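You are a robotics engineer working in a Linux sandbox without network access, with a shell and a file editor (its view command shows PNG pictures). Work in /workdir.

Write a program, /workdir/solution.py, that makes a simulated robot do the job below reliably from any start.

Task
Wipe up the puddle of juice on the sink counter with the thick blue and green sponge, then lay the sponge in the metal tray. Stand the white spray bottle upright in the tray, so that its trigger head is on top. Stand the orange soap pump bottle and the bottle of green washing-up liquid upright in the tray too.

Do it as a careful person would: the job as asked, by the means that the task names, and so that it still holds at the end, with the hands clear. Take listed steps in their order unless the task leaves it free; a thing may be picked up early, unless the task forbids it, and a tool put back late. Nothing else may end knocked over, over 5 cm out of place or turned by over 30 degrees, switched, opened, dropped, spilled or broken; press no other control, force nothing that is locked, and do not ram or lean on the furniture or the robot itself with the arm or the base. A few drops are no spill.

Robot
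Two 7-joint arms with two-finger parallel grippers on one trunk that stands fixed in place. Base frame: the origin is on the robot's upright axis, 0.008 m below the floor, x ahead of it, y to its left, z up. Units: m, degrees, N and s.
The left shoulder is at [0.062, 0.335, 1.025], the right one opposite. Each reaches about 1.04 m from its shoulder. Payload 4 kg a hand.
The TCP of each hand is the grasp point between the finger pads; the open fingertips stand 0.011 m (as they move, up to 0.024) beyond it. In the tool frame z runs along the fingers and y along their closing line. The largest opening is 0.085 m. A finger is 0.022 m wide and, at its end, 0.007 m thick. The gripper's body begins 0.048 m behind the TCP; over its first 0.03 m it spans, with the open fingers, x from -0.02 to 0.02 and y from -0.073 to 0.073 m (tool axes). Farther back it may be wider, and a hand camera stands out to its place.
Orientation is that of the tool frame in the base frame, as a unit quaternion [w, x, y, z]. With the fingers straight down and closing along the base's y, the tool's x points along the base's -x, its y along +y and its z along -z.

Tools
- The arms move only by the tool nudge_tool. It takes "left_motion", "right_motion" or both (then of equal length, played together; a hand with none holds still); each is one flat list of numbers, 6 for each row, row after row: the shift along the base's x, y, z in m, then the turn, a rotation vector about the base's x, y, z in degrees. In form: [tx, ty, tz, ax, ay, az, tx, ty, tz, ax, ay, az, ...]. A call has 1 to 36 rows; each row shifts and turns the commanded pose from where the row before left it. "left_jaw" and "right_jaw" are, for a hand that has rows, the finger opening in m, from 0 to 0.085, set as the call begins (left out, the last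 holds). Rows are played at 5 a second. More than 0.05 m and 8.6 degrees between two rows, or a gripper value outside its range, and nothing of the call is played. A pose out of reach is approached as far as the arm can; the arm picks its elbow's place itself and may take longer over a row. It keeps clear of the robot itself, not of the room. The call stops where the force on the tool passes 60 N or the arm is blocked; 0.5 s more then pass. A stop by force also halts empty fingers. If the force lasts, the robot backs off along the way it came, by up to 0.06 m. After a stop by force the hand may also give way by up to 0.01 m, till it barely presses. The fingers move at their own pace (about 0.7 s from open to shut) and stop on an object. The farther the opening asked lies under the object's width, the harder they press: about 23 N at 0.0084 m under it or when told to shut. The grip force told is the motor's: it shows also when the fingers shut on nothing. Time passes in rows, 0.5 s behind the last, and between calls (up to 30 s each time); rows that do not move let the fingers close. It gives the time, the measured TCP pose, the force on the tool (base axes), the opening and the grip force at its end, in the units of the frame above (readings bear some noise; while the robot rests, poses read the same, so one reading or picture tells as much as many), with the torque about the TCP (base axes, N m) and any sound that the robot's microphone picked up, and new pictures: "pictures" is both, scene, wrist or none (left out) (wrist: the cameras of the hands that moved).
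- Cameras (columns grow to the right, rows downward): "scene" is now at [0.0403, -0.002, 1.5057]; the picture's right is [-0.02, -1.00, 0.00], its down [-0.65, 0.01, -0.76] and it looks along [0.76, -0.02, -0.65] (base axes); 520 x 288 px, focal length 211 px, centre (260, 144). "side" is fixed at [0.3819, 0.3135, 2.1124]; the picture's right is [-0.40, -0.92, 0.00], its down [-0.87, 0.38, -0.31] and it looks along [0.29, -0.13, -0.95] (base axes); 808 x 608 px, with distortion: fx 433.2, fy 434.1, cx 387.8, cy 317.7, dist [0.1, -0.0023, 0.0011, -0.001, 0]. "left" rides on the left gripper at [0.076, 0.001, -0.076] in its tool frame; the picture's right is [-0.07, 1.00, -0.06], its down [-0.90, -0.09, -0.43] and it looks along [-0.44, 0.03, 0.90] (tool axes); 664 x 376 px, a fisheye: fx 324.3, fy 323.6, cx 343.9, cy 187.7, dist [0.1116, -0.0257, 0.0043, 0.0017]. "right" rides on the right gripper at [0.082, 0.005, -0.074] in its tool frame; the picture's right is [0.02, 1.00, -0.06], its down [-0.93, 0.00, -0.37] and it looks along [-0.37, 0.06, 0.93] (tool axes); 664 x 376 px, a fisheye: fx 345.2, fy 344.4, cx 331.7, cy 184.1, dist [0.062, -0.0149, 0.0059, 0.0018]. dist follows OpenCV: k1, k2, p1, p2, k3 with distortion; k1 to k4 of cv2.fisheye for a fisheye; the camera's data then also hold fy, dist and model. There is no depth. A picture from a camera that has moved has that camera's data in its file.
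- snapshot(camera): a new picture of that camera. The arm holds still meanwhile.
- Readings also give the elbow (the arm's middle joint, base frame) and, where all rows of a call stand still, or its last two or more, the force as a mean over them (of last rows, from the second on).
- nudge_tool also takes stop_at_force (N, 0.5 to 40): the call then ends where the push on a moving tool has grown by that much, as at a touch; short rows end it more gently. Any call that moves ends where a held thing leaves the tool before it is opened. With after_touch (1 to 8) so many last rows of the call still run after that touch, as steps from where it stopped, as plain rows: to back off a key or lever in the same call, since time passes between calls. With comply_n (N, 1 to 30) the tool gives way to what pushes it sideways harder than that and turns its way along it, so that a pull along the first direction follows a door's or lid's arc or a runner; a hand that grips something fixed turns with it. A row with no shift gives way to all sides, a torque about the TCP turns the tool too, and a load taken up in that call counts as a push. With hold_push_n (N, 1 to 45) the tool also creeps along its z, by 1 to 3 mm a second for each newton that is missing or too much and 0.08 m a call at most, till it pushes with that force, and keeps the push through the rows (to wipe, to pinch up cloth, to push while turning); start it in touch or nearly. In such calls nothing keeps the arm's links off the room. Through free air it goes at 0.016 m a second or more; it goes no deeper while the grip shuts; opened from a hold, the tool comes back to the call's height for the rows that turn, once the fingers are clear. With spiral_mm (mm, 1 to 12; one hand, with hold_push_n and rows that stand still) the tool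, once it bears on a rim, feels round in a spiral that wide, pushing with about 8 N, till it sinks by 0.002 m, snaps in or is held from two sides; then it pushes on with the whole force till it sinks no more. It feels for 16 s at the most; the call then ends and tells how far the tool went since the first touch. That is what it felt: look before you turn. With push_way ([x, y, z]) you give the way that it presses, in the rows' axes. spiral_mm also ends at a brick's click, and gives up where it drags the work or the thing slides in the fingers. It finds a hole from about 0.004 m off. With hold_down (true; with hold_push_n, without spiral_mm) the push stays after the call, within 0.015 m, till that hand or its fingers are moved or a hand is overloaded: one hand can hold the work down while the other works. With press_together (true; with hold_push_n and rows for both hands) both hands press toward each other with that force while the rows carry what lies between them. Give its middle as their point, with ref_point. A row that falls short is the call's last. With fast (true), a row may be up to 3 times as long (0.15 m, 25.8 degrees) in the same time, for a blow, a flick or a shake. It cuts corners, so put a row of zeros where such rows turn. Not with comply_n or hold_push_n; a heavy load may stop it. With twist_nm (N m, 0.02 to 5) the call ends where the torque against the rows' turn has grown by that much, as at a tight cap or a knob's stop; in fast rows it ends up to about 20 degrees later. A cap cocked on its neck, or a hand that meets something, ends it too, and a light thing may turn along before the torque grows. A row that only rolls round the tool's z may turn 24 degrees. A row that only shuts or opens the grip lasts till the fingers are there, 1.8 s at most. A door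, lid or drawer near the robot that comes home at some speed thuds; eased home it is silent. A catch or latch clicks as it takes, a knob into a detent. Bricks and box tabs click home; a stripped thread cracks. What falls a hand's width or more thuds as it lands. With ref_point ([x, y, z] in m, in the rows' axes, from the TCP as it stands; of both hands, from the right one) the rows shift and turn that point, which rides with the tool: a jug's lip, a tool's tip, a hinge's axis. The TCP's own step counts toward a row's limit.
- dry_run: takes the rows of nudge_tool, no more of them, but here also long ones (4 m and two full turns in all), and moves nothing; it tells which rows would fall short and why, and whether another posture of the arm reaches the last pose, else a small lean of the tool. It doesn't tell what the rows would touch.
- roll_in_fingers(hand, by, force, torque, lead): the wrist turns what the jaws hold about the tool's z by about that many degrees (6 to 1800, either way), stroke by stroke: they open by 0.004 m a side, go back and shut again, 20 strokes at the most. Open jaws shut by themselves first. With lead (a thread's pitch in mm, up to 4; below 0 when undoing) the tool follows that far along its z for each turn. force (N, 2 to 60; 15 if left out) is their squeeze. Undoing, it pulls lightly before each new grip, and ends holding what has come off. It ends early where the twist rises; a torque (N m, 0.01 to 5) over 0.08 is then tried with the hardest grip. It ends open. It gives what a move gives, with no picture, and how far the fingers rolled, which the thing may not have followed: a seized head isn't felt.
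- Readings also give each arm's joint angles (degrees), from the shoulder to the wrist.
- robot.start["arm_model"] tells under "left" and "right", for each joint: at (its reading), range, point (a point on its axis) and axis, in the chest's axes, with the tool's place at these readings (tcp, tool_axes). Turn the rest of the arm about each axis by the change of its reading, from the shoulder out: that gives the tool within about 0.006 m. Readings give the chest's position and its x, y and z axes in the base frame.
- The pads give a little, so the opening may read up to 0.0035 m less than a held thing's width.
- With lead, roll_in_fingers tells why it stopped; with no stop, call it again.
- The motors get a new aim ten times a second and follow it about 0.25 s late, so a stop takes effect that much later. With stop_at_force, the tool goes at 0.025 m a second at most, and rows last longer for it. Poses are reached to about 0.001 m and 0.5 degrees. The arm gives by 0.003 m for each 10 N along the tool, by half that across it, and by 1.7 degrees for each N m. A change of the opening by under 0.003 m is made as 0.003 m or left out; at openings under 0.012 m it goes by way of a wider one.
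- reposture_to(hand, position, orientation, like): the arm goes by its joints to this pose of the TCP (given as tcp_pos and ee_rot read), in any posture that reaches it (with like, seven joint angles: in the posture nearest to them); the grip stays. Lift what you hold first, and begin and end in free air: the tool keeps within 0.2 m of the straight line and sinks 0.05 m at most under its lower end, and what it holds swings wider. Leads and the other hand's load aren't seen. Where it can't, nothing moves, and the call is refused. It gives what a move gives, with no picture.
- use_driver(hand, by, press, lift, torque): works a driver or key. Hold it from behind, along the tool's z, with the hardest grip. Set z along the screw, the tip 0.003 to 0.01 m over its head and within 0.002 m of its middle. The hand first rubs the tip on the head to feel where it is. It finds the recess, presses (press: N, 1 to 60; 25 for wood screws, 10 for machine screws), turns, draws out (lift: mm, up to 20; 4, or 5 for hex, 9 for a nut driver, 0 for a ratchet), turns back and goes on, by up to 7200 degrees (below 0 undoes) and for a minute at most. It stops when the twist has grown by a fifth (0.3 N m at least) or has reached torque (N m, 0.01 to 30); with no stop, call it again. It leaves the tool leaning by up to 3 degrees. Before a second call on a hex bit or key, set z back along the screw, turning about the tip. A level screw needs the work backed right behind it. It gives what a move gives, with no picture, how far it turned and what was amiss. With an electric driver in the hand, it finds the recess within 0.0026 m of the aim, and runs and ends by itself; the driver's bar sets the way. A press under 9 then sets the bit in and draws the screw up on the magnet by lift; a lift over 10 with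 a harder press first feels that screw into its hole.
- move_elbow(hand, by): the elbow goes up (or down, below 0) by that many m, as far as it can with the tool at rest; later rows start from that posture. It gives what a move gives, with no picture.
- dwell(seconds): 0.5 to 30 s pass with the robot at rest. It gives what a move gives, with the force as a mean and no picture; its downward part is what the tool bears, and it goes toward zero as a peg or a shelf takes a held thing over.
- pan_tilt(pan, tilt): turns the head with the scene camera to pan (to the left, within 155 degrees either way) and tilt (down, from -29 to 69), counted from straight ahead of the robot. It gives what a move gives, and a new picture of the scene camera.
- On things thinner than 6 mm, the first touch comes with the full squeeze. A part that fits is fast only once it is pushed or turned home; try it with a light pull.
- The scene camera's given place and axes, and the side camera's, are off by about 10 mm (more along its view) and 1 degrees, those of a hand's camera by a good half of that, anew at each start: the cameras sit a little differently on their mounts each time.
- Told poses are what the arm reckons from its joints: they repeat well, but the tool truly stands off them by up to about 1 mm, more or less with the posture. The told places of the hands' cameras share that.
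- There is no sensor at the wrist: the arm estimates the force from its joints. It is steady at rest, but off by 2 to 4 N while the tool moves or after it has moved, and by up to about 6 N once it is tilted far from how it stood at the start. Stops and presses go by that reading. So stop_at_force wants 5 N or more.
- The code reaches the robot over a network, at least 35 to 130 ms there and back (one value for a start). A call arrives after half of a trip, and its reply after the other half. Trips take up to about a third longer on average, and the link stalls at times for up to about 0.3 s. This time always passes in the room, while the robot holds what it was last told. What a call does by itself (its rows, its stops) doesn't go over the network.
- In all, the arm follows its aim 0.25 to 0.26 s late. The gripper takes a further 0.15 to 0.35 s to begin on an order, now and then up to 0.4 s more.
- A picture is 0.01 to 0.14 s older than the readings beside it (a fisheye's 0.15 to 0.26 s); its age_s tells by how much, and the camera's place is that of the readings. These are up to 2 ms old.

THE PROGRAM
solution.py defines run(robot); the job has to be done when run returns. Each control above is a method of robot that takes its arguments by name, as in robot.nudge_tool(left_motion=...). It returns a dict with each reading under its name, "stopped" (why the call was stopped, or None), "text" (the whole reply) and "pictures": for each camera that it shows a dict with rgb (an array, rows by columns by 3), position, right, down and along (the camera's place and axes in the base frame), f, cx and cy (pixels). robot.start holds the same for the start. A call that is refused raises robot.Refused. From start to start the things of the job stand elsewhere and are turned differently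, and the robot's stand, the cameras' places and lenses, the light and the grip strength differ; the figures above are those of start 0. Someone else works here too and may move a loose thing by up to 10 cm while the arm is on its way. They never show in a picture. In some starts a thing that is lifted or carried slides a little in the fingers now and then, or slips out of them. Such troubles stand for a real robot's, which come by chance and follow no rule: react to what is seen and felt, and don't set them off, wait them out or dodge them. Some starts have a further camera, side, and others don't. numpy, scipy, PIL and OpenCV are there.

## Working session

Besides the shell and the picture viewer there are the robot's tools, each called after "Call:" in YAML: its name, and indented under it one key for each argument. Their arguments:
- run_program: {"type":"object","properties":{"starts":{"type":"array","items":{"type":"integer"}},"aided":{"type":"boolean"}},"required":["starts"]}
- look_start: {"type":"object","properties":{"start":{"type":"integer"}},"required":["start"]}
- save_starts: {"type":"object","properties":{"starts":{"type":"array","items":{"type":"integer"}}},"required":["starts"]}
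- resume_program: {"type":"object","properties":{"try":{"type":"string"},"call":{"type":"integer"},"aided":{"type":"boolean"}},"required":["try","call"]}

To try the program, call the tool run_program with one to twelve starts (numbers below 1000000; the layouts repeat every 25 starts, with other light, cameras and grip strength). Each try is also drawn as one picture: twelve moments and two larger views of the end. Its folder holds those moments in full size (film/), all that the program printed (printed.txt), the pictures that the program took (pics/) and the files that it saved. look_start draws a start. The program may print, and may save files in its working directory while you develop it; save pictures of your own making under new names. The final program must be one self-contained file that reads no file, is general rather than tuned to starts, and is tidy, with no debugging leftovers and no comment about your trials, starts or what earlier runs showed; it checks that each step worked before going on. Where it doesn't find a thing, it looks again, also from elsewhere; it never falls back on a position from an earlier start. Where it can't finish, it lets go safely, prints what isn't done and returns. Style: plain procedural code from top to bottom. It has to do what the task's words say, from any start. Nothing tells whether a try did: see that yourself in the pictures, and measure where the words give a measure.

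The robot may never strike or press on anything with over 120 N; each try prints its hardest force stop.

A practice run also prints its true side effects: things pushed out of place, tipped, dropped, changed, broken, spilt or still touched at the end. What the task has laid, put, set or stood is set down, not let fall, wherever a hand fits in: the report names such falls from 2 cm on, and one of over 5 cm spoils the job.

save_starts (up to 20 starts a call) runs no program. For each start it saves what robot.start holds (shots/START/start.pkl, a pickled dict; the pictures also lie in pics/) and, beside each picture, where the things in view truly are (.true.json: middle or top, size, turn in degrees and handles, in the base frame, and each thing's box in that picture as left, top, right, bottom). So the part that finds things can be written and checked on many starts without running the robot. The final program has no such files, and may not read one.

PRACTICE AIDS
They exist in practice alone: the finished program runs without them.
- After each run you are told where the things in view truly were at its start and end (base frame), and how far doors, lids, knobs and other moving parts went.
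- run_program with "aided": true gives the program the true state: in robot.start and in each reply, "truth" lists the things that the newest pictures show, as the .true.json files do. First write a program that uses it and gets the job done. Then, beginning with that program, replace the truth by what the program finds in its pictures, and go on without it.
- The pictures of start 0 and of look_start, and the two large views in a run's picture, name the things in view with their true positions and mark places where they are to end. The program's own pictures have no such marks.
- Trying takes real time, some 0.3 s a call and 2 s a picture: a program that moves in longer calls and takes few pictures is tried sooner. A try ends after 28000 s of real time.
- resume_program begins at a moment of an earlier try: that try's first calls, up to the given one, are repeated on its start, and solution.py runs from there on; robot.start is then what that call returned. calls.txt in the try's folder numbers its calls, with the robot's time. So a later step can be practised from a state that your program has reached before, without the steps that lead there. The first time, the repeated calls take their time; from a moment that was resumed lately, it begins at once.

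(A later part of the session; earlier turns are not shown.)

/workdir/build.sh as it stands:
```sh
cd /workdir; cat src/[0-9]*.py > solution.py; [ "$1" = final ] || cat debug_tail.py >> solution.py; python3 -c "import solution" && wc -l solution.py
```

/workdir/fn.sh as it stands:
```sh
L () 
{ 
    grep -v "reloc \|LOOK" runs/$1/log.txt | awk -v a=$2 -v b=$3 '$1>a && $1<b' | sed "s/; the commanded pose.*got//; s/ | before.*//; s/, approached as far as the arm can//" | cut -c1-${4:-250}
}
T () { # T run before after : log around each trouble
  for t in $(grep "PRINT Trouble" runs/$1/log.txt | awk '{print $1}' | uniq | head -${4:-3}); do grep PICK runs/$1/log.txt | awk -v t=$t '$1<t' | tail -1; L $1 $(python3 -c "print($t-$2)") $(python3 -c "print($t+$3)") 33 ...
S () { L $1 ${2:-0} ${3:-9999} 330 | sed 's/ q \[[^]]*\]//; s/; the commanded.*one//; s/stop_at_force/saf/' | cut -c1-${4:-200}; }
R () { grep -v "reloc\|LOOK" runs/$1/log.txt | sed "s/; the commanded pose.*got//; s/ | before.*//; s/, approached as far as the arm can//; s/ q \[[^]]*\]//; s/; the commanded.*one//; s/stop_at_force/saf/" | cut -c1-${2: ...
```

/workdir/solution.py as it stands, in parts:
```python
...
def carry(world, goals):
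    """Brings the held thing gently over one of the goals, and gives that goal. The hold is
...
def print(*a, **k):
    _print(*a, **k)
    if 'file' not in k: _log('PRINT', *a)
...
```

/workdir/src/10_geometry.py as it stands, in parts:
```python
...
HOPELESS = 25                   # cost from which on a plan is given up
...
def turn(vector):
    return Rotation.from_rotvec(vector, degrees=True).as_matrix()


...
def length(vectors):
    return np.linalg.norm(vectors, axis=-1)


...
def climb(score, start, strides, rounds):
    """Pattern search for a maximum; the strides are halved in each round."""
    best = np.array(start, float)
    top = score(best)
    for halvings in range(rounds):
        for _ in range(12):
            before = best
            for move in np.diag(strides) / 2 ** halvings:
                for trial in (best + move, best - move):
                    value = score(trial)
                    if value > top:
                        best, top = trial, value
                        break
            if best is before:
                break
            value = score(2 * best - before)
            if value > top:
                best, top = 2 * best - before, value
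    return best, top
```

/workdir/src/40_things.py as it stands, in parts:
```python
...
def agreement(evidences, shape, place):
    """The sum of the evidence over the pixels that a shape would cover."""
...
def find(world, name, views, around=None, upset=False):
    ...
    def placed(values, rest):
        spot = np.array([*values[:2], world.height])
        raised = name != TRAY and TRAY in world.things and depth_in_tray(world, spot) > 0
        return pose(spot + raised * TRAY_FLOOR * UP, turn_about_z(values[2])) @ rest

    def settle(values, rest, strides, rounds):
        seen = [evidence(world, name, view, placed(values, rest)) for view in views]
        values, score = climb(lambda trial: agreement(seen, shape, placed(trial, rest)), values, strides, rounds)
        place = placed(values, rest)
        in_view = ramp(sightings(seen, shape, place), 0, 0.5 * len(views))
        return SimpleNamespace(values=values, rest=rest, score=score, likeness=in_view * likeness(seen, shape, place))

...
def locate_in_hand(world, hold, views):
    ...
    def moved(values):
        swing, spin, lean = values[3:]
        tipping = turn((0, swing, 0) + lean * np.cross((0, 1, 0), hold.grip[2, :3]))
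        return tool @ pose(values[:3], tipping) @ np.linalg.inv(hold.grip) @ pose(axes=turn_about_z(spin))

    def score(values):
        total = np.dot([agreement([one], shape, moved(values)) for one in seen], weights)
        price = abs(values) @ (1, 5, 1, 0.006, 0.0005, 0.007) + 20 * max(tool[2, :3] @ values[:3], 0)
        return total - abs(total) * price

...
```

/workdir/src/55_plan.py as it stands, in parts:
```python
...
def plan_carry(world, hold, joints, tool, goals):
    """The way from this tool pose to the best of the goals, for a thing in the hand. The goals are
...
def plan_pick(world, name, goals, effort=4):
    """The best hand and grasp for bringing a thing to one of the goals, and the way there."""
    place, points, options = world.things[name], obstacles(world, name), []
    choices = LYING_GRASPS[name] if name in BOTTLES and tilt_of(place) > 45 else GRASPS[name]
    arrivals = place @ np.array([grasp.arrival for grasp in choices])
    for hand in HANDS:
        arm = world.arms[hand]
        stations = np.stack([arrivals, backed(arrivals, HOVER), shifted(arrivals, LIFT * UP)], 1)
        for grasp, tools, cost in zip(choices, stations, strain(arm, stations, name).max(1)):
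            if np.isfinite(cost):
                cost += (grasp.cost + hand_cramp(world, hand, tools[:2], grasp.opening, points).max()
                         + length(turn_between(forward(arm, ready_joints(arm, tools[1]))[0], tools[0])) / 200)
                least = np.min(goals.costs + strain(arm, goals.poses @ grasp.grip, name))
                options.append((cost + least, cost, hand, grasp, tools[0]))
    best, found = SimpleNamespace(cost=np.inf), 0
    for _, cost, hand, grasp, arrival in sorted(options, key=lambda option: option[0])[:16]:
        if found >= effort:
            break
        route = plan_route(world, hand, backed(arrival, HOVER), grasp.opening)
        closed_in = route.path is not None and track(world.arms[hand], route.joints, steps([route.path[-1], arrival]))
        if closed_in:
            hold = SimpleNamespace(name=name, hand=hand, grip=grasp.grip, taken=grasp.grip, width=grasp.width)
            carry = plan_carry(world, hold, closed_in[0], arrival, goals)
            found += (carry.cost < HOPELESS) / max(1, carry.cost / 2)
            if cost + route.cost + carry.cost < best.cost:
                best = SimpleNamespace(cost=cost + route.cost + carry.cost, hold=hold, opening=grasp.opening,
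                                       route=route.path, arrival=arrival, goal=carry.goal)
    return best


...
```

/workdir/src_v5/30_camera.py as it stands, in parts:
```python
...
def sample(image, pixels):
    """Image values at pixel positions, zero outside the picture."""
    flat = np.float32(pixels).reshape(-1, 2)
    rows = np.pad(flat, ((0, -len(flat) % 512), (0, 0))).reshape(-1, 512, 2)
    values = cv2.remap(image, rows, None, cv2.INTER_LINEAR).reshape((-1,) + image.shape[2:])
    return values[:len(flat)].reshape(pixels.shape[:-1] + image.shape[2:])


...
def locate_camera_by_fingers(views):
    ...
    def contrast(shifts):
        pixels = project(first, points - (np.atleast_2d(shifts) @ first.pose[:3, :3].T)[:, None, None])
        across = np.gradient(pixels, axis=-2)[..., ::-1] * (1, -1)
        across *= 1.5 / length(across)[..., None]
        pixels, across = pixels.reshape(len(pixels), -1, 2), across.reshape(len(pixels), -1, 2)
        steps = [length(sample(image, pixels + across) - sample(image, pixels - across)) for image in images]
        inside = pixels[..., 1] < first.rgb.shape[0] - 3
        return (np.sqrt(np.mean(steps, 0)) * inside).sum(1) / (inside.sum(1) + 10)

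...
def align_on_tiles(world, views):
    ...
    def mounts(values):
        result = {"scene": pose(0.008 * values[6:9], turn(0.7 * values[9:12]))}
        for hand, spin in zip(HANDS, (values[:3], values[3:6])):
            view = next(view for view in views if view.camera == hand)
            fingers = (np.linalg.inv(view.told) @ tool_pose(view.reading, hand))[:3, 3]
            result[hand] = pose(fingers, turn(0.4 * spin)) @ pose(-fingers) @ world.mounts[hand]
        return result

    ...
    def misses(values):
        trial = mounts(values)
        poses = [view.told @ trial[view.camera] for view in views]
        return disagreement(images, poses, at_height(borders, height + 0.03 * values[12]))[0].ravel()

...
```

```bash
cd /workdir && . fn.sh; R 045_start5115 | head -90
```

```text
   0.0 GRIP [-0.006, -0.004, 0.132] az 21.768149844639176 pitch 11.911198075146196 0.0072 31.7
   0.0   INHAND soap b at [0.921, 0.12, 1.013] yaw 0 tilt 12 ERR [3, 2, 0] dyaw 5 truetilt 14 slid 18
 202.6 #4 nudge l 3  [0.9325, 0.1258, 1.1119] F [1.8, -0.9, -5.6] w 0.0072 31.8    T:soap [0.918, 0.118, 1.033] y-5.0 t14
 202.6   INHAND soap b at [0.921, 0.12, 1.032] yaw 0 tilt 12 ERR [3, 2, -1] dyaw 5 truetilt 14 slid 0
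 204.7 #8 nudge l 6  [0.9036, 0.1124, 1.1102] F [1.8, -1.0, -4.7] w 0.0072 31.8    T:soap [0.903, 0.112, 1.029] y-2.0 t3
 204.7   INHAND soap b at [0.907, 0.114, 1.029] yaw 1 tilt 0 ERR [4, 3, 0] dyaw 3 truetilt 3 slid 0
 206.2 #12 nudge l 2  [0.9042, 0.1138, 1.1105] F [1.0, -0.3, -4.4] w 0.0072 31.8    T:soap [0.904, 0.114, 1.03] y-2.0 t3
 209.7 #13 nudge l 18 {'saf': 6} [0.9045, 0.1133, 1.0665] F [1.1, 0.2, -1.3] w 0.0072 31.4 row 15 (left hand): FORCE   T:soap [0.904, 0.113, 0.986] y-2.0 t3
 209.7   INHAND soap b at [0.908, 0.115, 0.986] yaw 0 tilt 0 ERR [4, 2, 0] dyaw 2 truetilt 3 slid 0
 211.2 #17 nudge l 3  [0.9032, 0.1124, 1.0647] F [0.4, -0.2, 4.1] w 0.0072 31.6    T:soap [0.906, 0.113, 0.985] y-2.0 t0
 213.4 #18 nudge l 1 {'left_jaw': 0.034} [0.9033, 0.1125, 1.0651] F [2.1, 1.1, -2.1] w 0.0339 0.1   
 215.3 #19 nudge l 1 {'left_jaw': 0.0479} [0.9033, 0.1125, 1.0642] F [1.7, 1.0, -1.9] w 0.048 0.0   
 216.5 #20 nudge l 3 {'saf': 8} [0.9045, 0.1135, 1.0529] F [0.9, 1.3, -3.1] w 0.048 0.0   
 217.8 #21 nudge l 1 {'left_jaw': 0.085} [0.9045, 0.1135, 1.0528] F [0.8, 1.2, -3.1] w 0.0848 0.1   
 219.2 #22 nudge l 4  [0.8812, 0.1037, 1.0518] F [2.3, 0.1, -2.2] w 0.0848 0.0   
 219.2   find  soap b at [0.908, 0.114, 0.983] yaw 2 tilt 0 ERR [1, 1, -2] dyaw 4 truetilt 0 q 0.62
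 221.4 #26 nudge l 5  [0.8261, 0.0807, 1.0484] F [1.2, 0.1, -1.4] w 0.0848 0.2   
 225.6 #27 nudge l 15  [0.4524, 0.0279, 1.4287] F [-0.1, 0.1, -1.9] w 0.0848 0.1   
 229.1 #28 repos l 0  [0.4034, 0.4374, 1.4451] F [0.1, -0.2, -2.4] w 0.0848 0.0   
 229.1 PICK soap bottle right az 38 pitch 12 h 0.132 skew 0 cost 2.7
 247.1 #32 repos r 0  [0.5271, -0.1601, 1.4263] F [0.3, 1.5, 1.2] w 0.0851 0.1   
 250.6 #33 nudge r 15 {'right_jaw': 0.075} [0.8257, 0.0475, 1.0663] F [-0.5, 1.9, 1.8] w 0.0752 0.0   
 250.6   find  spray  at [0.806, -0.207, 1.053] yaw -10 tilt 0 ERR [8, -1, -2] dyaw 0 truetilt 0 q 0.06
 250.6   find {'upset': True} spray  at [1.341, -0.218, 1.049] yaw -90 tilt 0 ERR [543, -12, -6] dyaw -80 truetilt 0 q 0.10
 254.1 #37 nudge r 5  [0.8658, 0.0834, 1.0558] F [-0.3, 2.0, 0.3] w 0.0752 0.0   
 254.1   find  spray  at [0.885, -0.299, 1.049] yaw -10 tilt 0 ERR [87, -93, -6] dyaw 0 truetilt 0 q 0.09
 254.1   find {'upset': True} spray  at [1.055, -0.39, 0.943] yaw -50 tilt 90 ERR [257, -184, -112] dyaw -40 truetilt 0 q 0.04
 257.3 #41 nudge r 4  [0.8893, 0.1006, 1.0493] F [-0.6, 2.2, 1.5] w 0.0752 0.2   
 258.8 #42 nudge r 5 {'saf': 12} [0.9046, 0.1123, 1.0454] F [0.1, 1.7, 0.7] w 0.0752 0.1   
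 260.2 #43 nudge r 1 {'right_jaw': 0.0} [0.9045, 0.112, 1.0461] F [-0.3, 1.2, -0.4] w 0.0256 31.6   
 264.3 #44 move_ r 0 {'by': 0.3} [0.9041, 0.1125, 1.0461] F [-1.0, 1.4, 1.8] w 0.0256 31.5  [('right hand out of reach', 'row 1')] 
 266.0 #45 nudge r 5  [0.9052, 0.1118, 1.0915] F [-0.1, 1.2, -2.8] w 0.0256 32.2    T:soap [0.907, 0.113, 1.03] y-2.0 t0
 266.0   INHAND soap b at [0.912, 0.114, 1.028] yaw 0 tilt 2 ERR [5, 1, -2] dyaw 2 truetilt 0 slid 0
 268.1 #49 move_ r 0 {'by': 0.3} [0.9049, 0.1123, 1.092] F [-0.7, 1.1, -1.5] w 0.0256 31.8  [('right hand out of reach', 'row 1')] 
 269.8 #50 nudge r 5  [0.8806, 0.0842, 1.0941] F [0.7, 2.0, 3.7] w 0.0232 31.7    T:soap [0.886, 0.081, 0.986] y-14.0 t3
 269.8   INHAND soap b at [0.888, 0.082, 1.004] yaw -17 tilt 2 ERR [2, 1, 18] dyaw -3 truetilt 3 slid 27
 269.8 PRINT Trouble: the soap bottle has slid in the fingers
 269.8   INHAND soap b at [0.888, 0.082, 1.004] yaw -17 tilt 2 ERR [2, 1, 18] dyaw -3 truetilt 3 slid 27
 271.7 #57 nudge r 2  [0.8844, 0.0795, 1.0927] F [1.2, 1.7, 4.9] w 0.0232 31.5    T:soap [0.888, 0.079, 0.985] y-14.0 t1
 273.3 #58 nudge r 12 {'saf': 6} [0.8849, 0.0789, 1.092] F [1.6, 1.0, 5.5] w 0.0232 31.5 row 5 (right hand): FORCE  
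 273.3   INHAND soap b at [0.889, 0.081, 1.002] yaw -17 tilt 0 ERR [1, 2, 17] dyaw -4 truetilt 1 slid -0
 274.7 #62 nudge r 2  [0.8865, 0.0786, 1.092] F [2.1, 1.5, 3.9] w 0.0232 31.7   
 276.1 #63 nudge r 11 {'saf': 6} [0.8863, 0.0777, 1.0915] F [1.0, 1.9, 6.0] w 0.0232 32.2 row 4 (right hand): FORCE  
 276.1   INHAND soap b at [0.89, 0.08, 0.999] yaw -18 tilt 0 ERR [2, 2, 14] dyaw -4 truetilt 1 slid 2
 277.4 #67 nudge r 2  [0.886, 0.0787, 1.0918] F [1.2, 1.0, 4.9] w 0.0232 32.3   
 278.9 #68 nudge r 11 {'saf': 6} [0.8863, 0.0776, 1.0916] F [2.5, 0.7, 5.0] w 0.0232 31.8 row 5 (right hand): FORCE  
 278.9   INHAND soap b at [0.89, 0.08, 0.999] yaw -17 tilt 0 ERR [1, 1, 14] dyaw -4 truetilt 0 slid 2
 280.9 #72 nudge r 24 {'saf': 8} [0.8858, 0.0776, 1.0912] F [1.6, 0.2, 6.5] w 0.0232 31.9 row 6 (right hand): FORCE  
 283.1 #73 nudge r 1 {'right_jaw': 0.0372} [0.8858, 0.0775, 1.0918] F [0.4, 1.2, 0.9] w 0.0376 0.0   
 284.3 #74 nudge r 3 {'saf': 8} [0.885, 0.0797, 1.0828] F [1.0, 1.7, 1.9] w 0.0381 0.0   
 285.8 #75 nudge r 1 {'right_jaw': 0.085} [0.885, 0.0797, 1.0829] F [0.9, 1.8, 2.0] w 0.0848 0.0   
 287.3 #76 nudge r 4  [0.8661, 0.0639, 1.0884] F [1.8, 2.2, 1.6] w 0.0848 0.1   
 287.3   find  soap b at [0.891, 0.081, 0.983] yaw -5 tilt 0 ERR [2, 3, -2] dyaw 9 truetilt 0 q 0.77
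 289.5 #80 nudge r 5  [0.8207, 0.0271, 1.1011] F [-0.6, 1.9, 1.5] w 0.0848 0.0   
 292.9 #81 nudge r 14  [0.5326, -0.1809, 1.4274] F [0.4, 1.5, 1.1] w 0.0848 0.2   
 303.2 #82 repos r 0  [0.3631, -0.5244, 1.4447] F [0.4, 1.7, 1.7] w 0.0848 0.0   
 303.2 PICK soap bottle right az 53 pitch 12 h 0.132 skew 0 cost 2.1
 320.0 #86 repos r 0  [0.5336, -0.1796, 1.427] F [-1.0, 0.6, 0.5] w 0.0848 0.0   
 323.6 #87 nudge r 15 {'right_jaw': 0.075} [0.8048, 0.0148, 1.0822] F [-0.8, 2.0, 1.9] w 0.0749 0.1   
 325.7 #91 nudge r 6  [0.8447, 0.0463, 1.0728] F [-1.1, 2.8, 0.8] w 0.0749 0.1   
 325.7   find  soap b at [0.892, 0.081, 0.983] yaw -9 tilt 0 ERR [3, 3, -2] dyaw 5 truetilt 0 q 0.74
 325.7   find  spray  at [0.907, -0.228, 1.049] yaw -10 tilt 0 ERR [109, -22, -6] dyaw -0 truetilt 0 q 0.04
 325.7   find {'upset': True} spray  at [1.336, 0.228, 1.049] yaw 28 tilt 0 ERR [538, 434, -6] dyaw 38 truetilt 0 q 0.11
 330.0 #95 nudge r 5  [0.8701, 0.0639, 1.0499] F [0.2, 0.6, 1.4] w 0.0749 0.0   
 331.7 #96 nudge r 6 {'saf': 12} [0.8853, 0.0764, 1.0445] F [0.2, 1.5, 1.0] w 0.0749 0.0   
 333.3 #97 nudge r 1 {'right_jaw': 0.0} [0.8851, 0.0765, 1.0463] F [0.4, -0.4, 3.3] w 0.0256 31.9   
 337.2 #98 move_ r 0 {'by': 0.3} [0.8855, 0.0771, 1.0464] F [-0.8, 0.8, 4.6] w 0.0256 32.0  [('right hand out of reach', 'row 1')] 
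 339.0 #99 nudge r 5  [0.8859, 0.0763, 1.0895] F [-0.4, 2.1, -1.5] w 0.0256 31.5    T:soap [0.888, 0.079, 1.028] y-11.0 t1
 339.0   INHAND soap b at [0.892, 0.081, 1.027] yaw -5 tilt 0 ERR [4, 2, -1] dyaw 6 truetilt 1 slid -0
 340.6 #103 move_ r 0 {'by': 0.3} [0.8857, 0.0768, 1.09] F [0.7, 1.5, -2.8] w 0.0256 31.7  [('right hand out of reach', 'row 1')] 
 342.0 #104 nudge r 3  [0.8772, 0.0677, 1.0916] F [0.2, 2.7, -0.8] w 0.0256 32.0    T:soap [0.879, 0.07, 1.03] y-13.0 t1
 342.0   INHAND soap b at [0.883, 0.072, 1.029] yaw -8 tilt 0 ERR [4, 2, -1] dyaw 5 truetilt 1 slid -0
 345.5 #108 nudge r 12  [0.7851, -0.0246, 1.0924] F [-0.9, -0.3, -0.6] w 0.0256 31.2    T:soap [0.788, -0.023, 1.031] y-33.0 t1
 345.5   INHAND soap b at [0.793, -0.022, 1.03] yaw -28 tilt 0 ERR [5, 1, -1] dyaw 5 truetilt 1 slid 0
 345.5   find  spray  at [1.172, -0.482, 1.049] yaw -41 tilt 0 ERR [374, -276, -6] dyaw -31 truetilt 0 q 0.07
 345.5   find {'upset': True} spray  at [1.172, -0.482, 1.049] yaw -41 tilt 0 ERR [374, -276, -6] dyaw -31 truetilt 0 q 0.07
 350.5 #112 nudge r 10  [0.7254, -0.0883, 1.0913] F [-0.3, 0.5, -2.3] w 0.0256 31.8    T:soap [0.729, -0.088, 1.03] y-50.0 t1
 350.5   INHAND soap b at [0.734, -0.089, 1.028] yaw -52 tilt 0 ERR [4, -1, -2] dyaw -2 truetilt 1 slid 1
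 353.0 #116 move_ r 0 {'by': 0.3} [0.7253, -0.0891, 1.0912] F [-1.1, 0.7, -2.0] w 0.0256 31.8  [('right hand out of reach', 'row 1')] 
 355.6 #117 nudge r 10  [0.6393, -0.1195, 1.0921] F [-0.2, -0.2, -3.1] w 0.0256 31.6    T:soap [0.643, -0.119, 1.031] y-62.0 t1
 355.6   INHAND soap b at [0.647, -0.121, 1.029] yaw -65 tilt 0 ERR [4, -2, -2] dyaw -3 truetilt 1 slid 1
 358.9 #121 nudge r 11  [0.6562, -0.2238, 1.093] F [-1.6, 0.2, -3.1] w 0.0256 32.2    T:soap [0.66, -0.224, 1.031] y-78.0 t1
 358.9   INHAND soap b at [0.664, -0.227, 1.029] yaw -83 tilt 1 ERR [4, -3, -2] dyaw -5 truetilt 1 slid 1
 360.4 #125 nudge r 2  [0.6564, -0.2242, 1.0931] F [-2.6, -0.5, -2.7] w 0.0256 31.4   
 363.6 #126 nudge r 17 {'saf': 6} [0.6568, -0.2238, 1.0502] F [-1.0, -1.0, 0.5] w 0.0256 31.5 row 13 (right hand): FORCE   T:soap [0.66, -0.225, 0.989] y-76.0 t0
 363.6   INHAND soap b at [0.665, -0.227, 0.987] yaw -82 tilt 0 ERR [5, -2, -2] dyaw -6 truetilt 0 slid 1
 365.2 #130 nudge r 1 {'right_jaw': 0.0396} [0.6568, -0.2237, 1.0502] F [-0.8, -1.4, 1.0] w 0.0397 0.1   
 366.4 #131 nudge r 3 {'saf': 8} [0.6567, -0.2247, 1.0451] F [0.3, -1.1, -0.7] w 0.0397 0.1   
 367.7 #132 nudge r 1 {'right_jaw': 0.085} [0.6566, -0.2244, 1.045] F [-0.3, -1.3, -0.6] w 0.0848 0.0   
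 369.1 #133 nudge r 4  [0.6348, -0.2128, 1.0502] F [-0.8, -0.8, 0.8] w 0.0848 0.0   
```

View /workdir/runs/045_start5115/film.png

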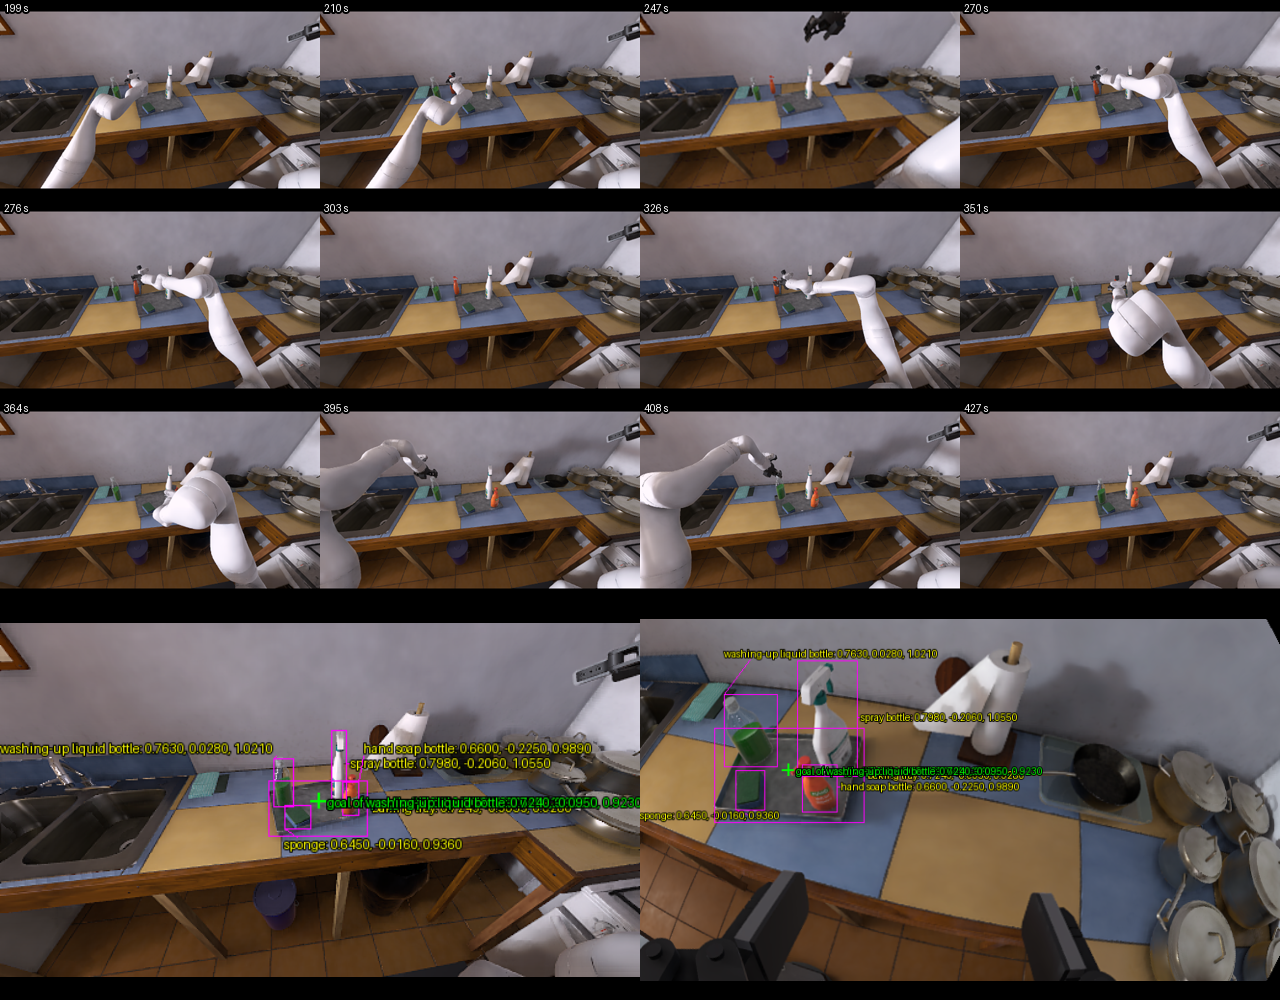

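```bash
cd /workdir && bash build.sh final && cat > lint.py <<'E'
import ast, builtins, re
src = open('solution.py').read(); tree = ast.parse(src)
tops = {n.name for n in tree.body if isinstance(n, ast.FunctionDef)}
consts = {t.id for n in tree.body if isinstance(n, ast.Assign) for x in n.targets for t in ast.walk(x) if isinstance(t, ast.Name)}
loads = [n.id for n in ast.walk(tree) if isinstance(n, ast.Name) and isinstance(n.ctx, ast.Load)]
print('unused top', [n for n in tops | consts if n not in loads])
for f in tree.body:
    if isinstance(f, ast.FunctionDef):
        st = {n.id for n in ast.walk(f) if isinstance(n, ast.Name) and isinstance(n.ctx, ast.Store)} | {a.arg for n in ast.walk(f) if isinstance(n, ast.arguments) for a in n.args + ([n.vararg] if n.vararg else []) + ([n.kwarg] if n.kwarg else [])} | {n.name for n in ast.walk(f) if isinstance(n, ast.FunctionDef) and n is not f}
        ld = {n.id for n in ast.walk(f) if isinstance(n, ast.Name) and isinstance(n.ctx, ast.Load)}
        sh = st & (tops | consts | set(dir(builtins))) - {'_'}
        un = st - ld - {'_'}
        und = ld - st - tops - consts - set(dir(builtins)) - {'np', 'cv2', 'ndimage', 'cKDTree', 'Rotation', 'SimpleNamespace'}
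        if sh or un or und: print(f.name, 'shadows', sh, 'unused', un, 'undefined', und)
print('long', [i + 1 for i, l in enumerate(src.split('\n')) if len(l) > 120 or l != l.rstrip()])
print(re.findall(r'.*(?:truth|open\(|pickle|trial[s ]|debug|start \d).*', src))
E
python3 lint.py
```

```text
1611 solution.py
unused top ['run']
climb shadows {'move'} unused set() undefined set()
sample shadows {'rows'} unused set() undefined set()
locate_camera_by_fingers shadows {'steps'} unused set() undefined set()
locate_in_hand shadows {'swing'} unused set() undefined set()
plan_pick shadows {'carry'} unused set() undefined set()
work shadows set() unused set() undefined {'trouble'}
long []
['                for trial in (best + move, best - move):', '        trial = mounts(values)']
```

```bash
cd /workdir && python3 - <<'E'
import re
def sub(path, pairs):
    s = open(path).read()
    for a, b in pairs:
        assert s.count(a) == 1, (path, a, s.count(a))
        s = s.replace(a, b)
    open(path, 'w').write(s)
sub('src/10_geometry.py', [("""            for move in np.diag(strides) / 2 ** halvings:
                for trial in (best + move, best - move):
                    value = score(trial)
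                    if value > top:
                        best, top = trial, value
""", """            for stride in np.diag(strides) / 2 ** halvings:
                for guess in (best + stride, best - stride):
                    value = score(guess)
                    if value > top:
                        best, top = guess, value
""")])
sub('src/30_camera.py', [("    rows = np.pad(flat", "    table = np.pad(flat"), ("cv2.remap(image, rows, None", "cv2.remap(image, table, None"),
    ("        steps = [length(sample", "        jumps = [length(sample"), ("np.mean(steps, 0)", "np.mean(jumps, 0)"),
    ("        trial = mounts(values)", "        seats = mounts(values)"), ("view.told @ trial[view.camera]", "view.told @ seats[view.camera]")])
sub('src/40_things.py', [("        swing, spin, lean = values[3:]", "        sway, spin, lean = values[3:]"), ("turn((0, swing, 0)", "turn((0, sway, 0)"),
    ("lambda trial: agreement(seen, shape, placed(trial, rest))", "lambda guess: agreement(seen, shape, placed(guess, rest))")])
sub('src/55_plan.py', [("""            carry = plan_carry(world, hold, closed_in[0], arrival, goals)
            found += (carry.cost < HOPELESS) / max(1, carry.cost / 2)
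            if cost + route.cost + carry.cost < best.cost:
                best = SimpleNamespace(cost=cost + route.cost + carry.cost, hold=hold, opening=grasp.opening,
                                       route=route.path, arrival=arrival, goal=carry.goal)
""", """            onward = plan_carry(world, hold, closed_in[0], arrival, goals)
            found += (onward.cost < HOPELESS) / max(1, onward.cost / 2)
            if cost + route.cost + onward.cost < best.cost:
                best = SimpleNamespace(cost=cost + route.cost + onward.cost, hold=hold, opening=grasp.opening,
                                       route=route.path, arrival=arrival, goal=onward.goal)
""")])
E
bash build.sh final && python3 lint.py; rm -rf src_v6; cp -r src src_v6; cp solution.py solution_final_v6.py; md5sum solution.py; cat m34.py; cat chk34.py
```

```text
1611 solution.py
unused top ['run']
work shadows set() unused set() undefined {'trouble'}
long []
[]
370c8fb443f2cda890b4b1766287c97b  solution.py
import cv2,glob,json,numpy as np,sys
import solution as M
starts=[20,21,22,23,24,108,109,110,111,112,113,114]
tiles=[]
for s in starts:
    fs=sorted(glob.glob(f"runs/034_start{s}/pics/*_left.png"))
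    # first lookout picture and the last one are from the same pose
    first=[f for f in fs if not f.split('/')[-1].startswith('000')][0]
    a,b=cv2.imread(first),cv2.imread(fs[-1])
    t=np.hstack([a,b]);cv2.putText(t,str(s),(5,25),0,0.9,(0,255,255),2)
    tiles.append(t)
for k in range(3):
    cv2.imwrite(f"v/m34_{k}.png",np.vstack(tiles[4*k:4*k+4]))
import numpy as np
# start: tray(x,y,z,turn), sponge, spray, soap, liquid (x,y,z,turn), start z of each
D={
20:((.683,-.097,.939,123),(.581,-.047,.947,None,.943),(.763,-.179,1.066,16,1.062),(.661,-.213,1.0,120,.996),(.663,.032,1.032,-105,1.028)),
21:((.696,.098,.926,175),(.583,.165,.934,None,.93),(.565,.039,1.052,-50,1.048),(.817,.004,.986,-37,.982),(.83,.152,1.019,33,1.015)),
22:((.591,.062,.928,106),(.507,.141,.937,None,.932),(.569,-.074,1.055,-3,1.051),(.69,-.049,.989,-43,.985),(.616,.2,1.022,34,1.017)),
23:((.59,-.038,.938,6),(.5,.002,.946,None,.942),(.505,-.109,1.065,-175,1.06),(.719,-.11,.998,-173,.994),(.696,.026,1.031,76,1.027)),
24:((.687,-.169,.939,-146),(.555,-.182,.947,None,.943),(.63,-.291,1.066,-176,1.061),(.836,-.155,.999,-28,.995),(.727,-.033,1.032,35,1.027)),
108:((.644,.116,.94,-179),(.534,.17,.948,None,.944),(.767,.062,1.066,-103,1.062),(.52,.03,1.001,163,.996),(.758,.191,1.033,29,1.029)),
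109:((.622,-.048,.933,30),(.498,-.064,.941,None,.936),(.756,-.029,1.059,118,1.055),(.543,-.184,.994,-127,.989),(.682,.078,1.026,-118,1.022)),
110:((.654,-.088,.93,74),(.621,.033,.937,None,.933),(.555,-.202,1.056,-18,1.051),(.708,-.193,.99,12,.985),(.758,-.016,1.022,39,1.018)),
111:((.514,-.372,.929,-47),(.468,-.245,.937,None,.932),(.382,-.36,1.056,145,1.05),(.666,-.417,.989,-43,.984),(.543,-.528,1.021,-144,1.017)),
112:((.679,-.156,.937,89),(.618,-.071,.945,None,.941),(.741,-.256,1.063,102,1.06),(.601,-.267,.998,-171,.994),(.737,-.046,1.03,54,1.026)),
113:((.648,-.133,.941,-175),(.527,-.103,.949,None,.944),(.751,-.203,1.067,4,1.063),(.763,-.043,1.001,149,.997),(.524,-.24,1.034,-26,1.029)),
114:((.724,-.007,.926,83),(.667,.11,.933,None,.929),(.647,-.137,1.052,158,1.048),(.795,-.155,.986,-74,.982),(.817,.105,1.019,50,1.014))}
for s,(t,*th) in D.items():
    a=np.radians(t[3]);R=np.array([[np.cos(a),np.sin(a)],[-np.sin(a),np.cos(a)]])
    print(s,*["%s inside %3.0f mm dz %+.0f |"%(n,1000*(np.array([.18,.13])-abs(R@(np.array(p[:2])-t[:2]))).min(),1000*(p[2]-p[4])) for n,p in zip(("sponge","spray","soap","liquid"),th)])
```

Call:
run_program:
  starts: [70,71,72,73,74,115,2026,31402,58203,160904,271805,808056]

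```text
start 70: the program ran to its end; ended at 275 s after 236 calls; force stops 0; side effects: none; picture: runs/046_start70/film.png
truly, at the start (base frame, m): sponge middle [0.547, 0.485, 0.943]; baking tray middle [0.683, -0.097, 0.939], turned 123.0 degrees; spray bottle middle [0.487, -0.573, 1.062], turned -58.0 degrees; hand soap bottle middle [0.983, -0.106, 0.996], turned 145.0 degrees; washing-up liquid bottle middle [0.794, 0.379, 1.028], turned -89.0 degrees
truly, at the end (base frame, m): sponge middle [0.579, -0.04, 0.947]; baking tray middle [0.683, -0.097, 0.939], turned 123.0 degrees; spray bottle middle [0.685, -0.221, 1.066], turned -14.0 degrees; hand soap bottle middle [0.805, -0.147, 1.0], turned 117.0 degrees; washing-up liquid bottle middle [0.716, -0.052, 1.032], turned -1.0 degrees; washing-up liquid cap middle [0.716, -0.052, 1.125], turned -1.0 degrees; hand soap pump middle [0.811, -0.148, 1.095], slid to -0.0 (shut 0.0, open 0.012); spray bottle trigger middle [0.649, -0.212, 1.156], turned to -0.0 degrees (shut 0.0, open 20.0)
truly, parts that move: spray bottle trigger turns from 0 (shut) to 20 (open) degrees: -0 at the start, -0 to -0 on the way, -0 at the end; hand soap pump slides from 0 (shut) to 12 (open) mm: -0 at the start, -0 to -0 on the way, -0 at the end; hanging paper towel turns from 0 (shut) to 50 (open) degrees: -0 at the start, -0 to -0 on the way, -0 at the end
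Trouble: stopped in row 5 (left hand): the held thing left the tool; the commanded pose is now the measured one
Done.

start 71: the program ran to its end; ended at 259 s after 220 calls; force stops 0; side effects: none; picture: runs/046_start71/film.png
truly, at the start (base frame, m): sponge middle [0.518, 0.406, 0.93]; baking tray middle [0.696, 0.098, 0.926], turned 175.0 degrees; spray bottle middle [0.608, -0.636, 1.048], turned -139.0 degrees; hand soap bottle middle [0.909, -0.182, 0.982], turned -55.0 degrees; washing-up liquid bottle middle [0.832, 0.312, 1.015], turned -109.0 degrees
truly, at the end (base frame, m): sponge middle [0.583, 0.166, 0.934]; baking tray middle [0.696, 0.098, 0.926], turned 175.0 degrees; spray bottle middle [0.568, 0.036, 1.052], turned -52.0 degrees; hand soap bottle middle [0.814, -0.005, 0.986], turned -23.0 degrees; washing-up liquid bottle middle [0.832, 0.151, 1.019], turned -93.0 degrees
truly, parts that move: spray bottle trigger turns from 0 (shut) to 20 (open) degrees: -0 at the start, -0 to -0 on the way, -0 at the end; hanging paper towel turns from 0 (shut) to 50 (open) degrees: -0 at the start, -0 to -0 on the way, -0 at the end; hand soap pump slides from 0 (shut) to 12 (open) mm: -0 at the start, -0 to -0 on the way, -0 at the end
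Done.

start 72: the program ran to its end; ended at 256 s after 214 calls; force stops 0; side effects: none; picture: runs/046_start72/film.png
truly, at the start (base frame, m): sponge middle [0.787, 0.402, 0.932]; baking tray middle [0.591, 0.062, 0.928], turned 106.0 degrees; spray bottle middle [0.482, -0.611, 1.051], turned -101.0 degrees; hand soap bottle middle [0.849, 0.034, 0.985], turned 11.0 degrees; washing-up liquid bottle middle [0.97, 0.303, 1.017], turned 77.0 degrees
truly, at the end (base frame, m): sponge middle [0.509, 0.136, 0.937]; baking tray middle [0.591, 0.062, 0.928], turned 106.0 degrees; spray bottle middle [0.569, -0.075, 1.055], turned -2.0 degrees; hand soap bottle middle [0.694, -0.047, 0.989], turned -36.0 degrees; washing-up liquid bottle middle [0.622, 0.192, 1.022], turned 47.0 degrees; washing-up liquid cap middle [0.622, 0.192, 1.115], turned 47.0 degrees
truly, parts that move: spray bottle trigger turns from 0 (shut) to 20 (open) degrees: -0 at the start, -0 to -0 on the way, -0 at the end; hand soap pump slides from 0 (shut) to 12 (open) mm: -0 at the start, -0 to -0 on the way, -0 at the end; hanging paper towel turns from 0 (shut) to 50 (open) degrees: -0 at the start, -0 to -0 on the way, -0 at the end
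Done.

start 73: the program ran to its end; ended at 252 s after 210 calls; force stops 0; side effects: none; picture: runs/046_start73/film.png
truly, at the start (base frame, m): sponge middle [0.697, 0.292, 0.942]; baking tray middle [0.592, -0.038, 0.938], turned 6.0 degrees; spray bottle middle [0.609, -0.395, 1.06], turned -139.0 degrees; hand soap bottle middle [0.833, -0.082, 0.994], turned 176.0 degrees; washing-up liquid bottle middle [0.956, 0.148, 1.027], turned 74.0 degrees; spray bottle trigger middle [0.637, -0.371, 1.15], turned to -0.0 degrees (shut 0.0, open 20.0)
truly, at the end (base frame, m): sponge middle [0.5, 0.003, 0.946]; baking tray middle [0.592, -0.038, 0.938], turned 6.0 degrees; spray bottle middle [0.506, -0.118, 1.065], turned -176.0 degrees; hand soap bottle middle [0.712, -0.108, 0.998], turned -164.0 degrees; washing-up liquid bottle middle [0.691, 0.033, 1.031], turned 66.0 degrees
truly, parts that move: spray bottle trigger turns from 0 (shut) to 20 (open) degrees: -0 at the start, -0 to -0 on the way, -0 at the end; hand soap pump slides from 0 (shut) to 12 (open) mm: -0 at the start, -0 to -0 on the way, -0 at the end; hanging paper towel turns from 0 (shut) to 50 (open) degrees: -0 at the start, -0 to -0 on the way, -0 at the end
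Done.

start 74: the program ran to its end; ended at 251 s after 212 calls; force stops 0; side effects: none; picture: runs/046_start74/film.png
truly, at the start (base frame, m): sponge middle [0.558, 0.284, 0.943]; baking tray middle [0.687, -0.169, 0.939], turned -146.0 degrees; spray bottle middle [0.507, -0.669, 1.061], turned 101.0 degrees; hand soap bottle middle [0.994, -0.015, 0.995], turned -13.0 degrees; washing-up liquid bottle middle [0.789, 0.244, 1.027], turned 55.0 degrees
truly, at the end (base frame, m): sponge middle [0.557, -0.183, 0.947]; baking tray middle [0.687, -0.169, 0.939], turned -146.0 degrees; spray bottle middle [0.632, -0.289, 1.066], turned -177.0 degrees; hand soap bottle middle [0.837, -0.152, 0.999], turned -42.0 degrees; washing-up liquid bottle middle [0.728, -0.038, 1.032], turned 32.0 degrees
truly, parts that move: spray bottle trigger turns from 0 (shut) to 20 (open) degrees: -0 at the start, -0 to -0 on the way, -0 at the end; hand soap pump slides from 0 (shut) to 12 (open) mm: -0 at the start, -0 to -0 on the way, -0 at the end; hanging paper towel turns from 0 (shut) to 50 (open) degrees: -0 at the start, -0 to -0 on the way, -0 at the end
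Done.

start 115: the program ran to its end; ended at 255 s after 208 calls; force stops 0; side effects: none; picture: runs/046_start115/film.png
truly, at the start (base frame, m): sponge middle [0.733, 0.344, 0.932]; baking tray middle [0.724, -0.095, 0.928], turned 99.0 degrees; spray bottle middle [0.62, -0.502, 1.051], turned 162.0 degrees; hand soap bottle middle [0.936, 0.129, 0.985], turned -3.0 degrees; washing-up liquid bottle middle [0.833, 0.24, 1.017], turned -1.0 degrees
truly, at the end (base frame, m): sponge middle [0.648, -0.015, 0.936]; baking tray middle [0.724, -0.095, 0.928], turned 99.0 degrees; spray bottle middle [0.794, -0.205, 1.055], turned 172.0 degrees; hand soap bottle middle [0.67, -0.24, 0.989], turned -24.0 degrees; washing-up liquid bottle middle [0.767, 0.026, 1.021], turned -43.0 degrees
truly, parts that move: spray bottle trigger turns from 0 (shut) to 20 (open) degrees: -0 at the start, -0 to -0 on the way, -0 at the end; hand soap pump slides from 0 (shut) to 12 (open) mm: -0 at the start, -0 to -0 on the way, -0 at the end; hanging paper towel turns from 0 (shut) to 50 (open) degrees: -0 at the start, -0 to -0 on the way, -0 at the end
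Done.

start 2026: the program ran to its end; ended at 276 s after 238 calls; force stops 0; side effects: none; picture: runs/046_start2026/film.png
truly, at the start (base frame, m): sponge middle [0.74, 0.042, 0.929]; baking tray middle [0.494, -0.377, 0.924], turned 128.0 degrees; spray bottle middle [0.231, -0.588, 1.046], turned -8.0 degrees; hand soap bottle middle [0.811, -0.472, 0.981], turned 99.0 degrees; washing-up liquid bottle middle [0.824, -0.611, 1.013], turned -90.0 degrees; spray bottle trigger middle [0.195, -0.583, 1.137], turned to -0.0 degrees (shut 0.0, open 20.0)
truly, at the end (base frame, m): sponge middle [0.465, -0.28, 0.932]; baking tray middle [0.494, -0.377, 0.924], turned 128.0 degrees; spray bottle middle [0.499, -0.491, 1.051], turned -12.0 degrees; hand soap bottle middle [0.373, -0.339, 0.985], turned 80.0 degrees; washing-up liquid bottle middle [0.606, -0.417, 1.017], turned -94.0 degrees; spray bottle trigger middle [0.463, -0.484, 1.141], turned to -0.0 degrees (shut 0.0, open 20.0)
truly, parts that move: spray bottle trigger turns from 0 (shut) to 20 (open) degrees: -0 at the start, -0 to -0 on the way, -0 at the end; hand soap pump slides from 0 (shut) to 12 (open) mm: -0 at the start, -0 to -0 on the way, -0 at the end; hanging paper towel turns from 0 (shut) to 50 (open) degrees: -0 at the start, -0 to -0 on the way, -0 at the end
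Done.

start 31402: the program ran to its end; ended at 278 s after 216 calls; force stops 0; side effects: none; picture: runs/046_start31402/film.png
truly, at the start (base frame, m): sponge middle [0.577, 0.483, 0.942]; baking tray middle [0.667, 0.1, 0.937], turned 178.0 degrees; spray bottle middle [0.508, -0.326, 1.06], turned -62.0 degrees; hand soap bottle middle [0.923, -0.185, 0.994], turned -112.0 degrees; washing-up liquid bottle middle [0.963, 0.101, 1.027], turned -149.0 degrees; spray bottle trigger middle [0.491, -0.293, 1.151], turned to -0.0 degrees (shut 0.0, open 20.0)
truly, at the end (base frame, m): sponge middle [0.566, 0.151, 0.945]; baking tray middle [0.667, 0.1, 0.937], turned 178.0 degrees; spray bottle middle [0.56, 0.03, 1.064], turned -17.0 degrees; hand soap bottle middle [0.785, 0.024, 0.998], turned -98.0 degrees; washing-up liquid bottle middle [0.776, 0.158, 1.031], turned -165.0 degrees
truly, parts that move: spray bottle trigger turns from 0 (shut) to 20 (open) degrees: -0 at the start, -0 to -0 on the way, -0 at the end; hand soap pump slides from 0 (shut) to 12 (open) mm: -0 at the start, -0 to -0 on the way, -0 at the end; hanging paper towel turns from 0 (shut) to 50 (open) degrees: -0 at the start, -0 to -0 on the way, -0 at the end
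Done.

start 58203: the program ran to its end; ended at 311 s after 280 calls; force stops 0; side effects: none; picture: runs/046_start58203/film.png
truly, at the start (base frame, m): sponge middle [0.519, 0.536, 0.944]; baking tray middle [0.61, -0.058, 0.941], turned 134.0 degrees; spray bottle middle [0.614, -0.513, 1.062], turned 130.0 degrees; hand soap bottle middle [0.941, 0.174, 0.996], turned -52.0 degrees; washing-up liquid bottle middle [0.747, 0.343, 1.029], turned -109.0 degrees
truly, at the end (base frame, m): sponge middle [0.482, -0.021, 0.949]; baking tray middle [0.61, -0.058, 0.941], turned 134.0 degrees; spray bottle middle [0.636, -0.203, 1.067], turned 164.0 degrees; hand soap bottle middle [0.767, -0.101, 1.001], turned -70.0 degrees; washing-up liquid bottle middle [0.56, 0.094, 1.034], turned -126.0 degrees
truly, parts that move: spray bottle trigger turns from 0 (shut) to 20 (open) degrees: -0 at the start, -0 to -0 on the way, -0 at the end; hand soap pump slides from 0 (shut) to 12 (open) mm: -0 at the start, -0 to 1 on the way, -0 at the end; hanging paper towel turns from 0 (shut) to 50 (open) degrees: -0 at the start, -0 to -0 on the way, -0 at the end
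Trouble: the soap bottle has slid in the fingers
Trouble: stopped in row 5 (left hand): the held thing left the tool; the commanded pose is now the measured one
Done.

start 160904: the program ran to its end; ended at 256 s after 209 calls; force stops 0; side effects: none; picture: runs/046_start160904/film.png
truly, at the start (base frame, m): sponge middle [0.768, 0.444, 0.935]; baking tray middle [0.598, 0.031, 0.931], turned 96.0 degrees; spray bottle middle [0.606, -0.343, 1.053], turned -28.0 degrees; hand soap bottle middle [0.791, 0.171, 0.987], turned 103.0 degrees; washing-up liquid bottle middle [0.912, 0.167, 1.02], turned 86.0 degrees; spray bottle trigger middle [0.573, -0.326, 1.143], turned to -0.0 degrees (shut 0.0, open 20.0)
truly, at the end (base frame, m): sponge middle [0.533, 0.123, 0.939]; baking tray middle [0.598, 0.031, 0.931], turned 96.0 degrees; spray bottle middle [0.555, -0.097, 1.058], turned -16.0 degrees; hand soap bottle middle [0.68, -0.073, 0.991], turned 20.0 degrees; washing-up liquid bottle middle [0.649, 0.155, 1.024], turned 37.0 degrees
truly, parts that move: spray bottle trigger turns from 0 (shut) to 20 (open) degrees: -0 at the start, -0 to -0 on the way, -0 at the end; hand soap pump slides from 0 (shut) to 12 (open) mm: -0 at the start, -0 to -0 on the way, -0 at the end; hanging paper towel turns from 0 (shut) to 50 (open) degrees: -0 at the start, -0 to -0 on the way, -0 at the end
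Done.

start 271805: the program ran to its end; ended at 271 s after 212 calls; force stops 0; side effects: none; picture: runs/046_start271805/film.png
truly, at the start (base frame, m): sponge middle [0.627, 0.445, 0.929]; baking tray middle [0.691, -0.042, 0.926], turned -152.0 degrees; spray bottle middle [0.73, -0.549, 1.047], turned 166.0 degrees; hand soap bottle middle [0.986, 0.096, 0.981], turned 170.0 degrees; washing-up liquid bottle middle [0.814, 0.367, 1.014], turned -92.0 degrees
truly, at the end (base frame, m): sponge middle [0.55, -0.037, 0.934]; baking tray middle [0.691, -0.042, 0.926], turned -152.0 degrees; spray bottle middle [0.621, -0.165, 1.052], turned 176.0 degrees; hand soap bottle middle [0.847, -0.055, 0.986], turned 155.0 degrees; washing-up liquid bottle middle [0.76, 0.094, 1.019], turned -95.0 degrees
truly, parts that move: hand soap pump slides from 0 (shut) to 12 (open) mm: -0 at the start, -0 to -0 on the way, -0 at the end; spray bottle trigger turns from 0 (shut) to 20 (open) degrees: -0 at the start, -0 to -0 on the way, -0 at the end; hanging paper towel turns from 0 (shut) to 50 (open) degrees: -0 at the start, -0 to -0 on the way, -0 at the end
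Done.

start 808056: the program ran to its end; ended at 310 s after 227 calls; force stops 0; side effects: none; picture: runs/046_start808056/film.png
truly, at the start (base frame, m): sponge middle [0.581, 0.293, 0.935]; baking tray middle [0.625, -0.213, 0.931], turned 146.0 degrees; spray bottle middle [0.486, -0.85, 1.054], turned 30.0 degrees; hand soap bottle middle [0.879, -0.391, 0.988], turned -3.0 degrees; washing-up liquid bottle middle [0.963, -0.061, 1.021], turned -18.0 degrees
truly, at the end (base frame, m): sponge middle [0.511, -0.2, 0.94]; baking tray middle [0.625, -0.213, 0.931], turned 146.0 degrees; spray bottle middle [0.671, -0.318, 1.058], turned 99.0 degrees; hand soap bottle middle [0.753, -0.225, 0.992], turned 6.0 degrees; washing-up liquid bottle middle [0.578, -0.089, 1.025], turned -40.0 degrees
truly, parts that move: spray bottle trigger turns from 0 (shut) to 20 (open) degrees: -0 at the start, -0 to -0 on the way, -0 at the end; hand soap pump slides from 0 (shut) to 12 (open) mm: -0 at the start, -0 to -0 on the way, -0 at the end; hanging paper towel turns from 0 (shut) to 50 (open) degrees: -0 at the start, -0 to -0 on the way, -0 at the end
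Done.
```

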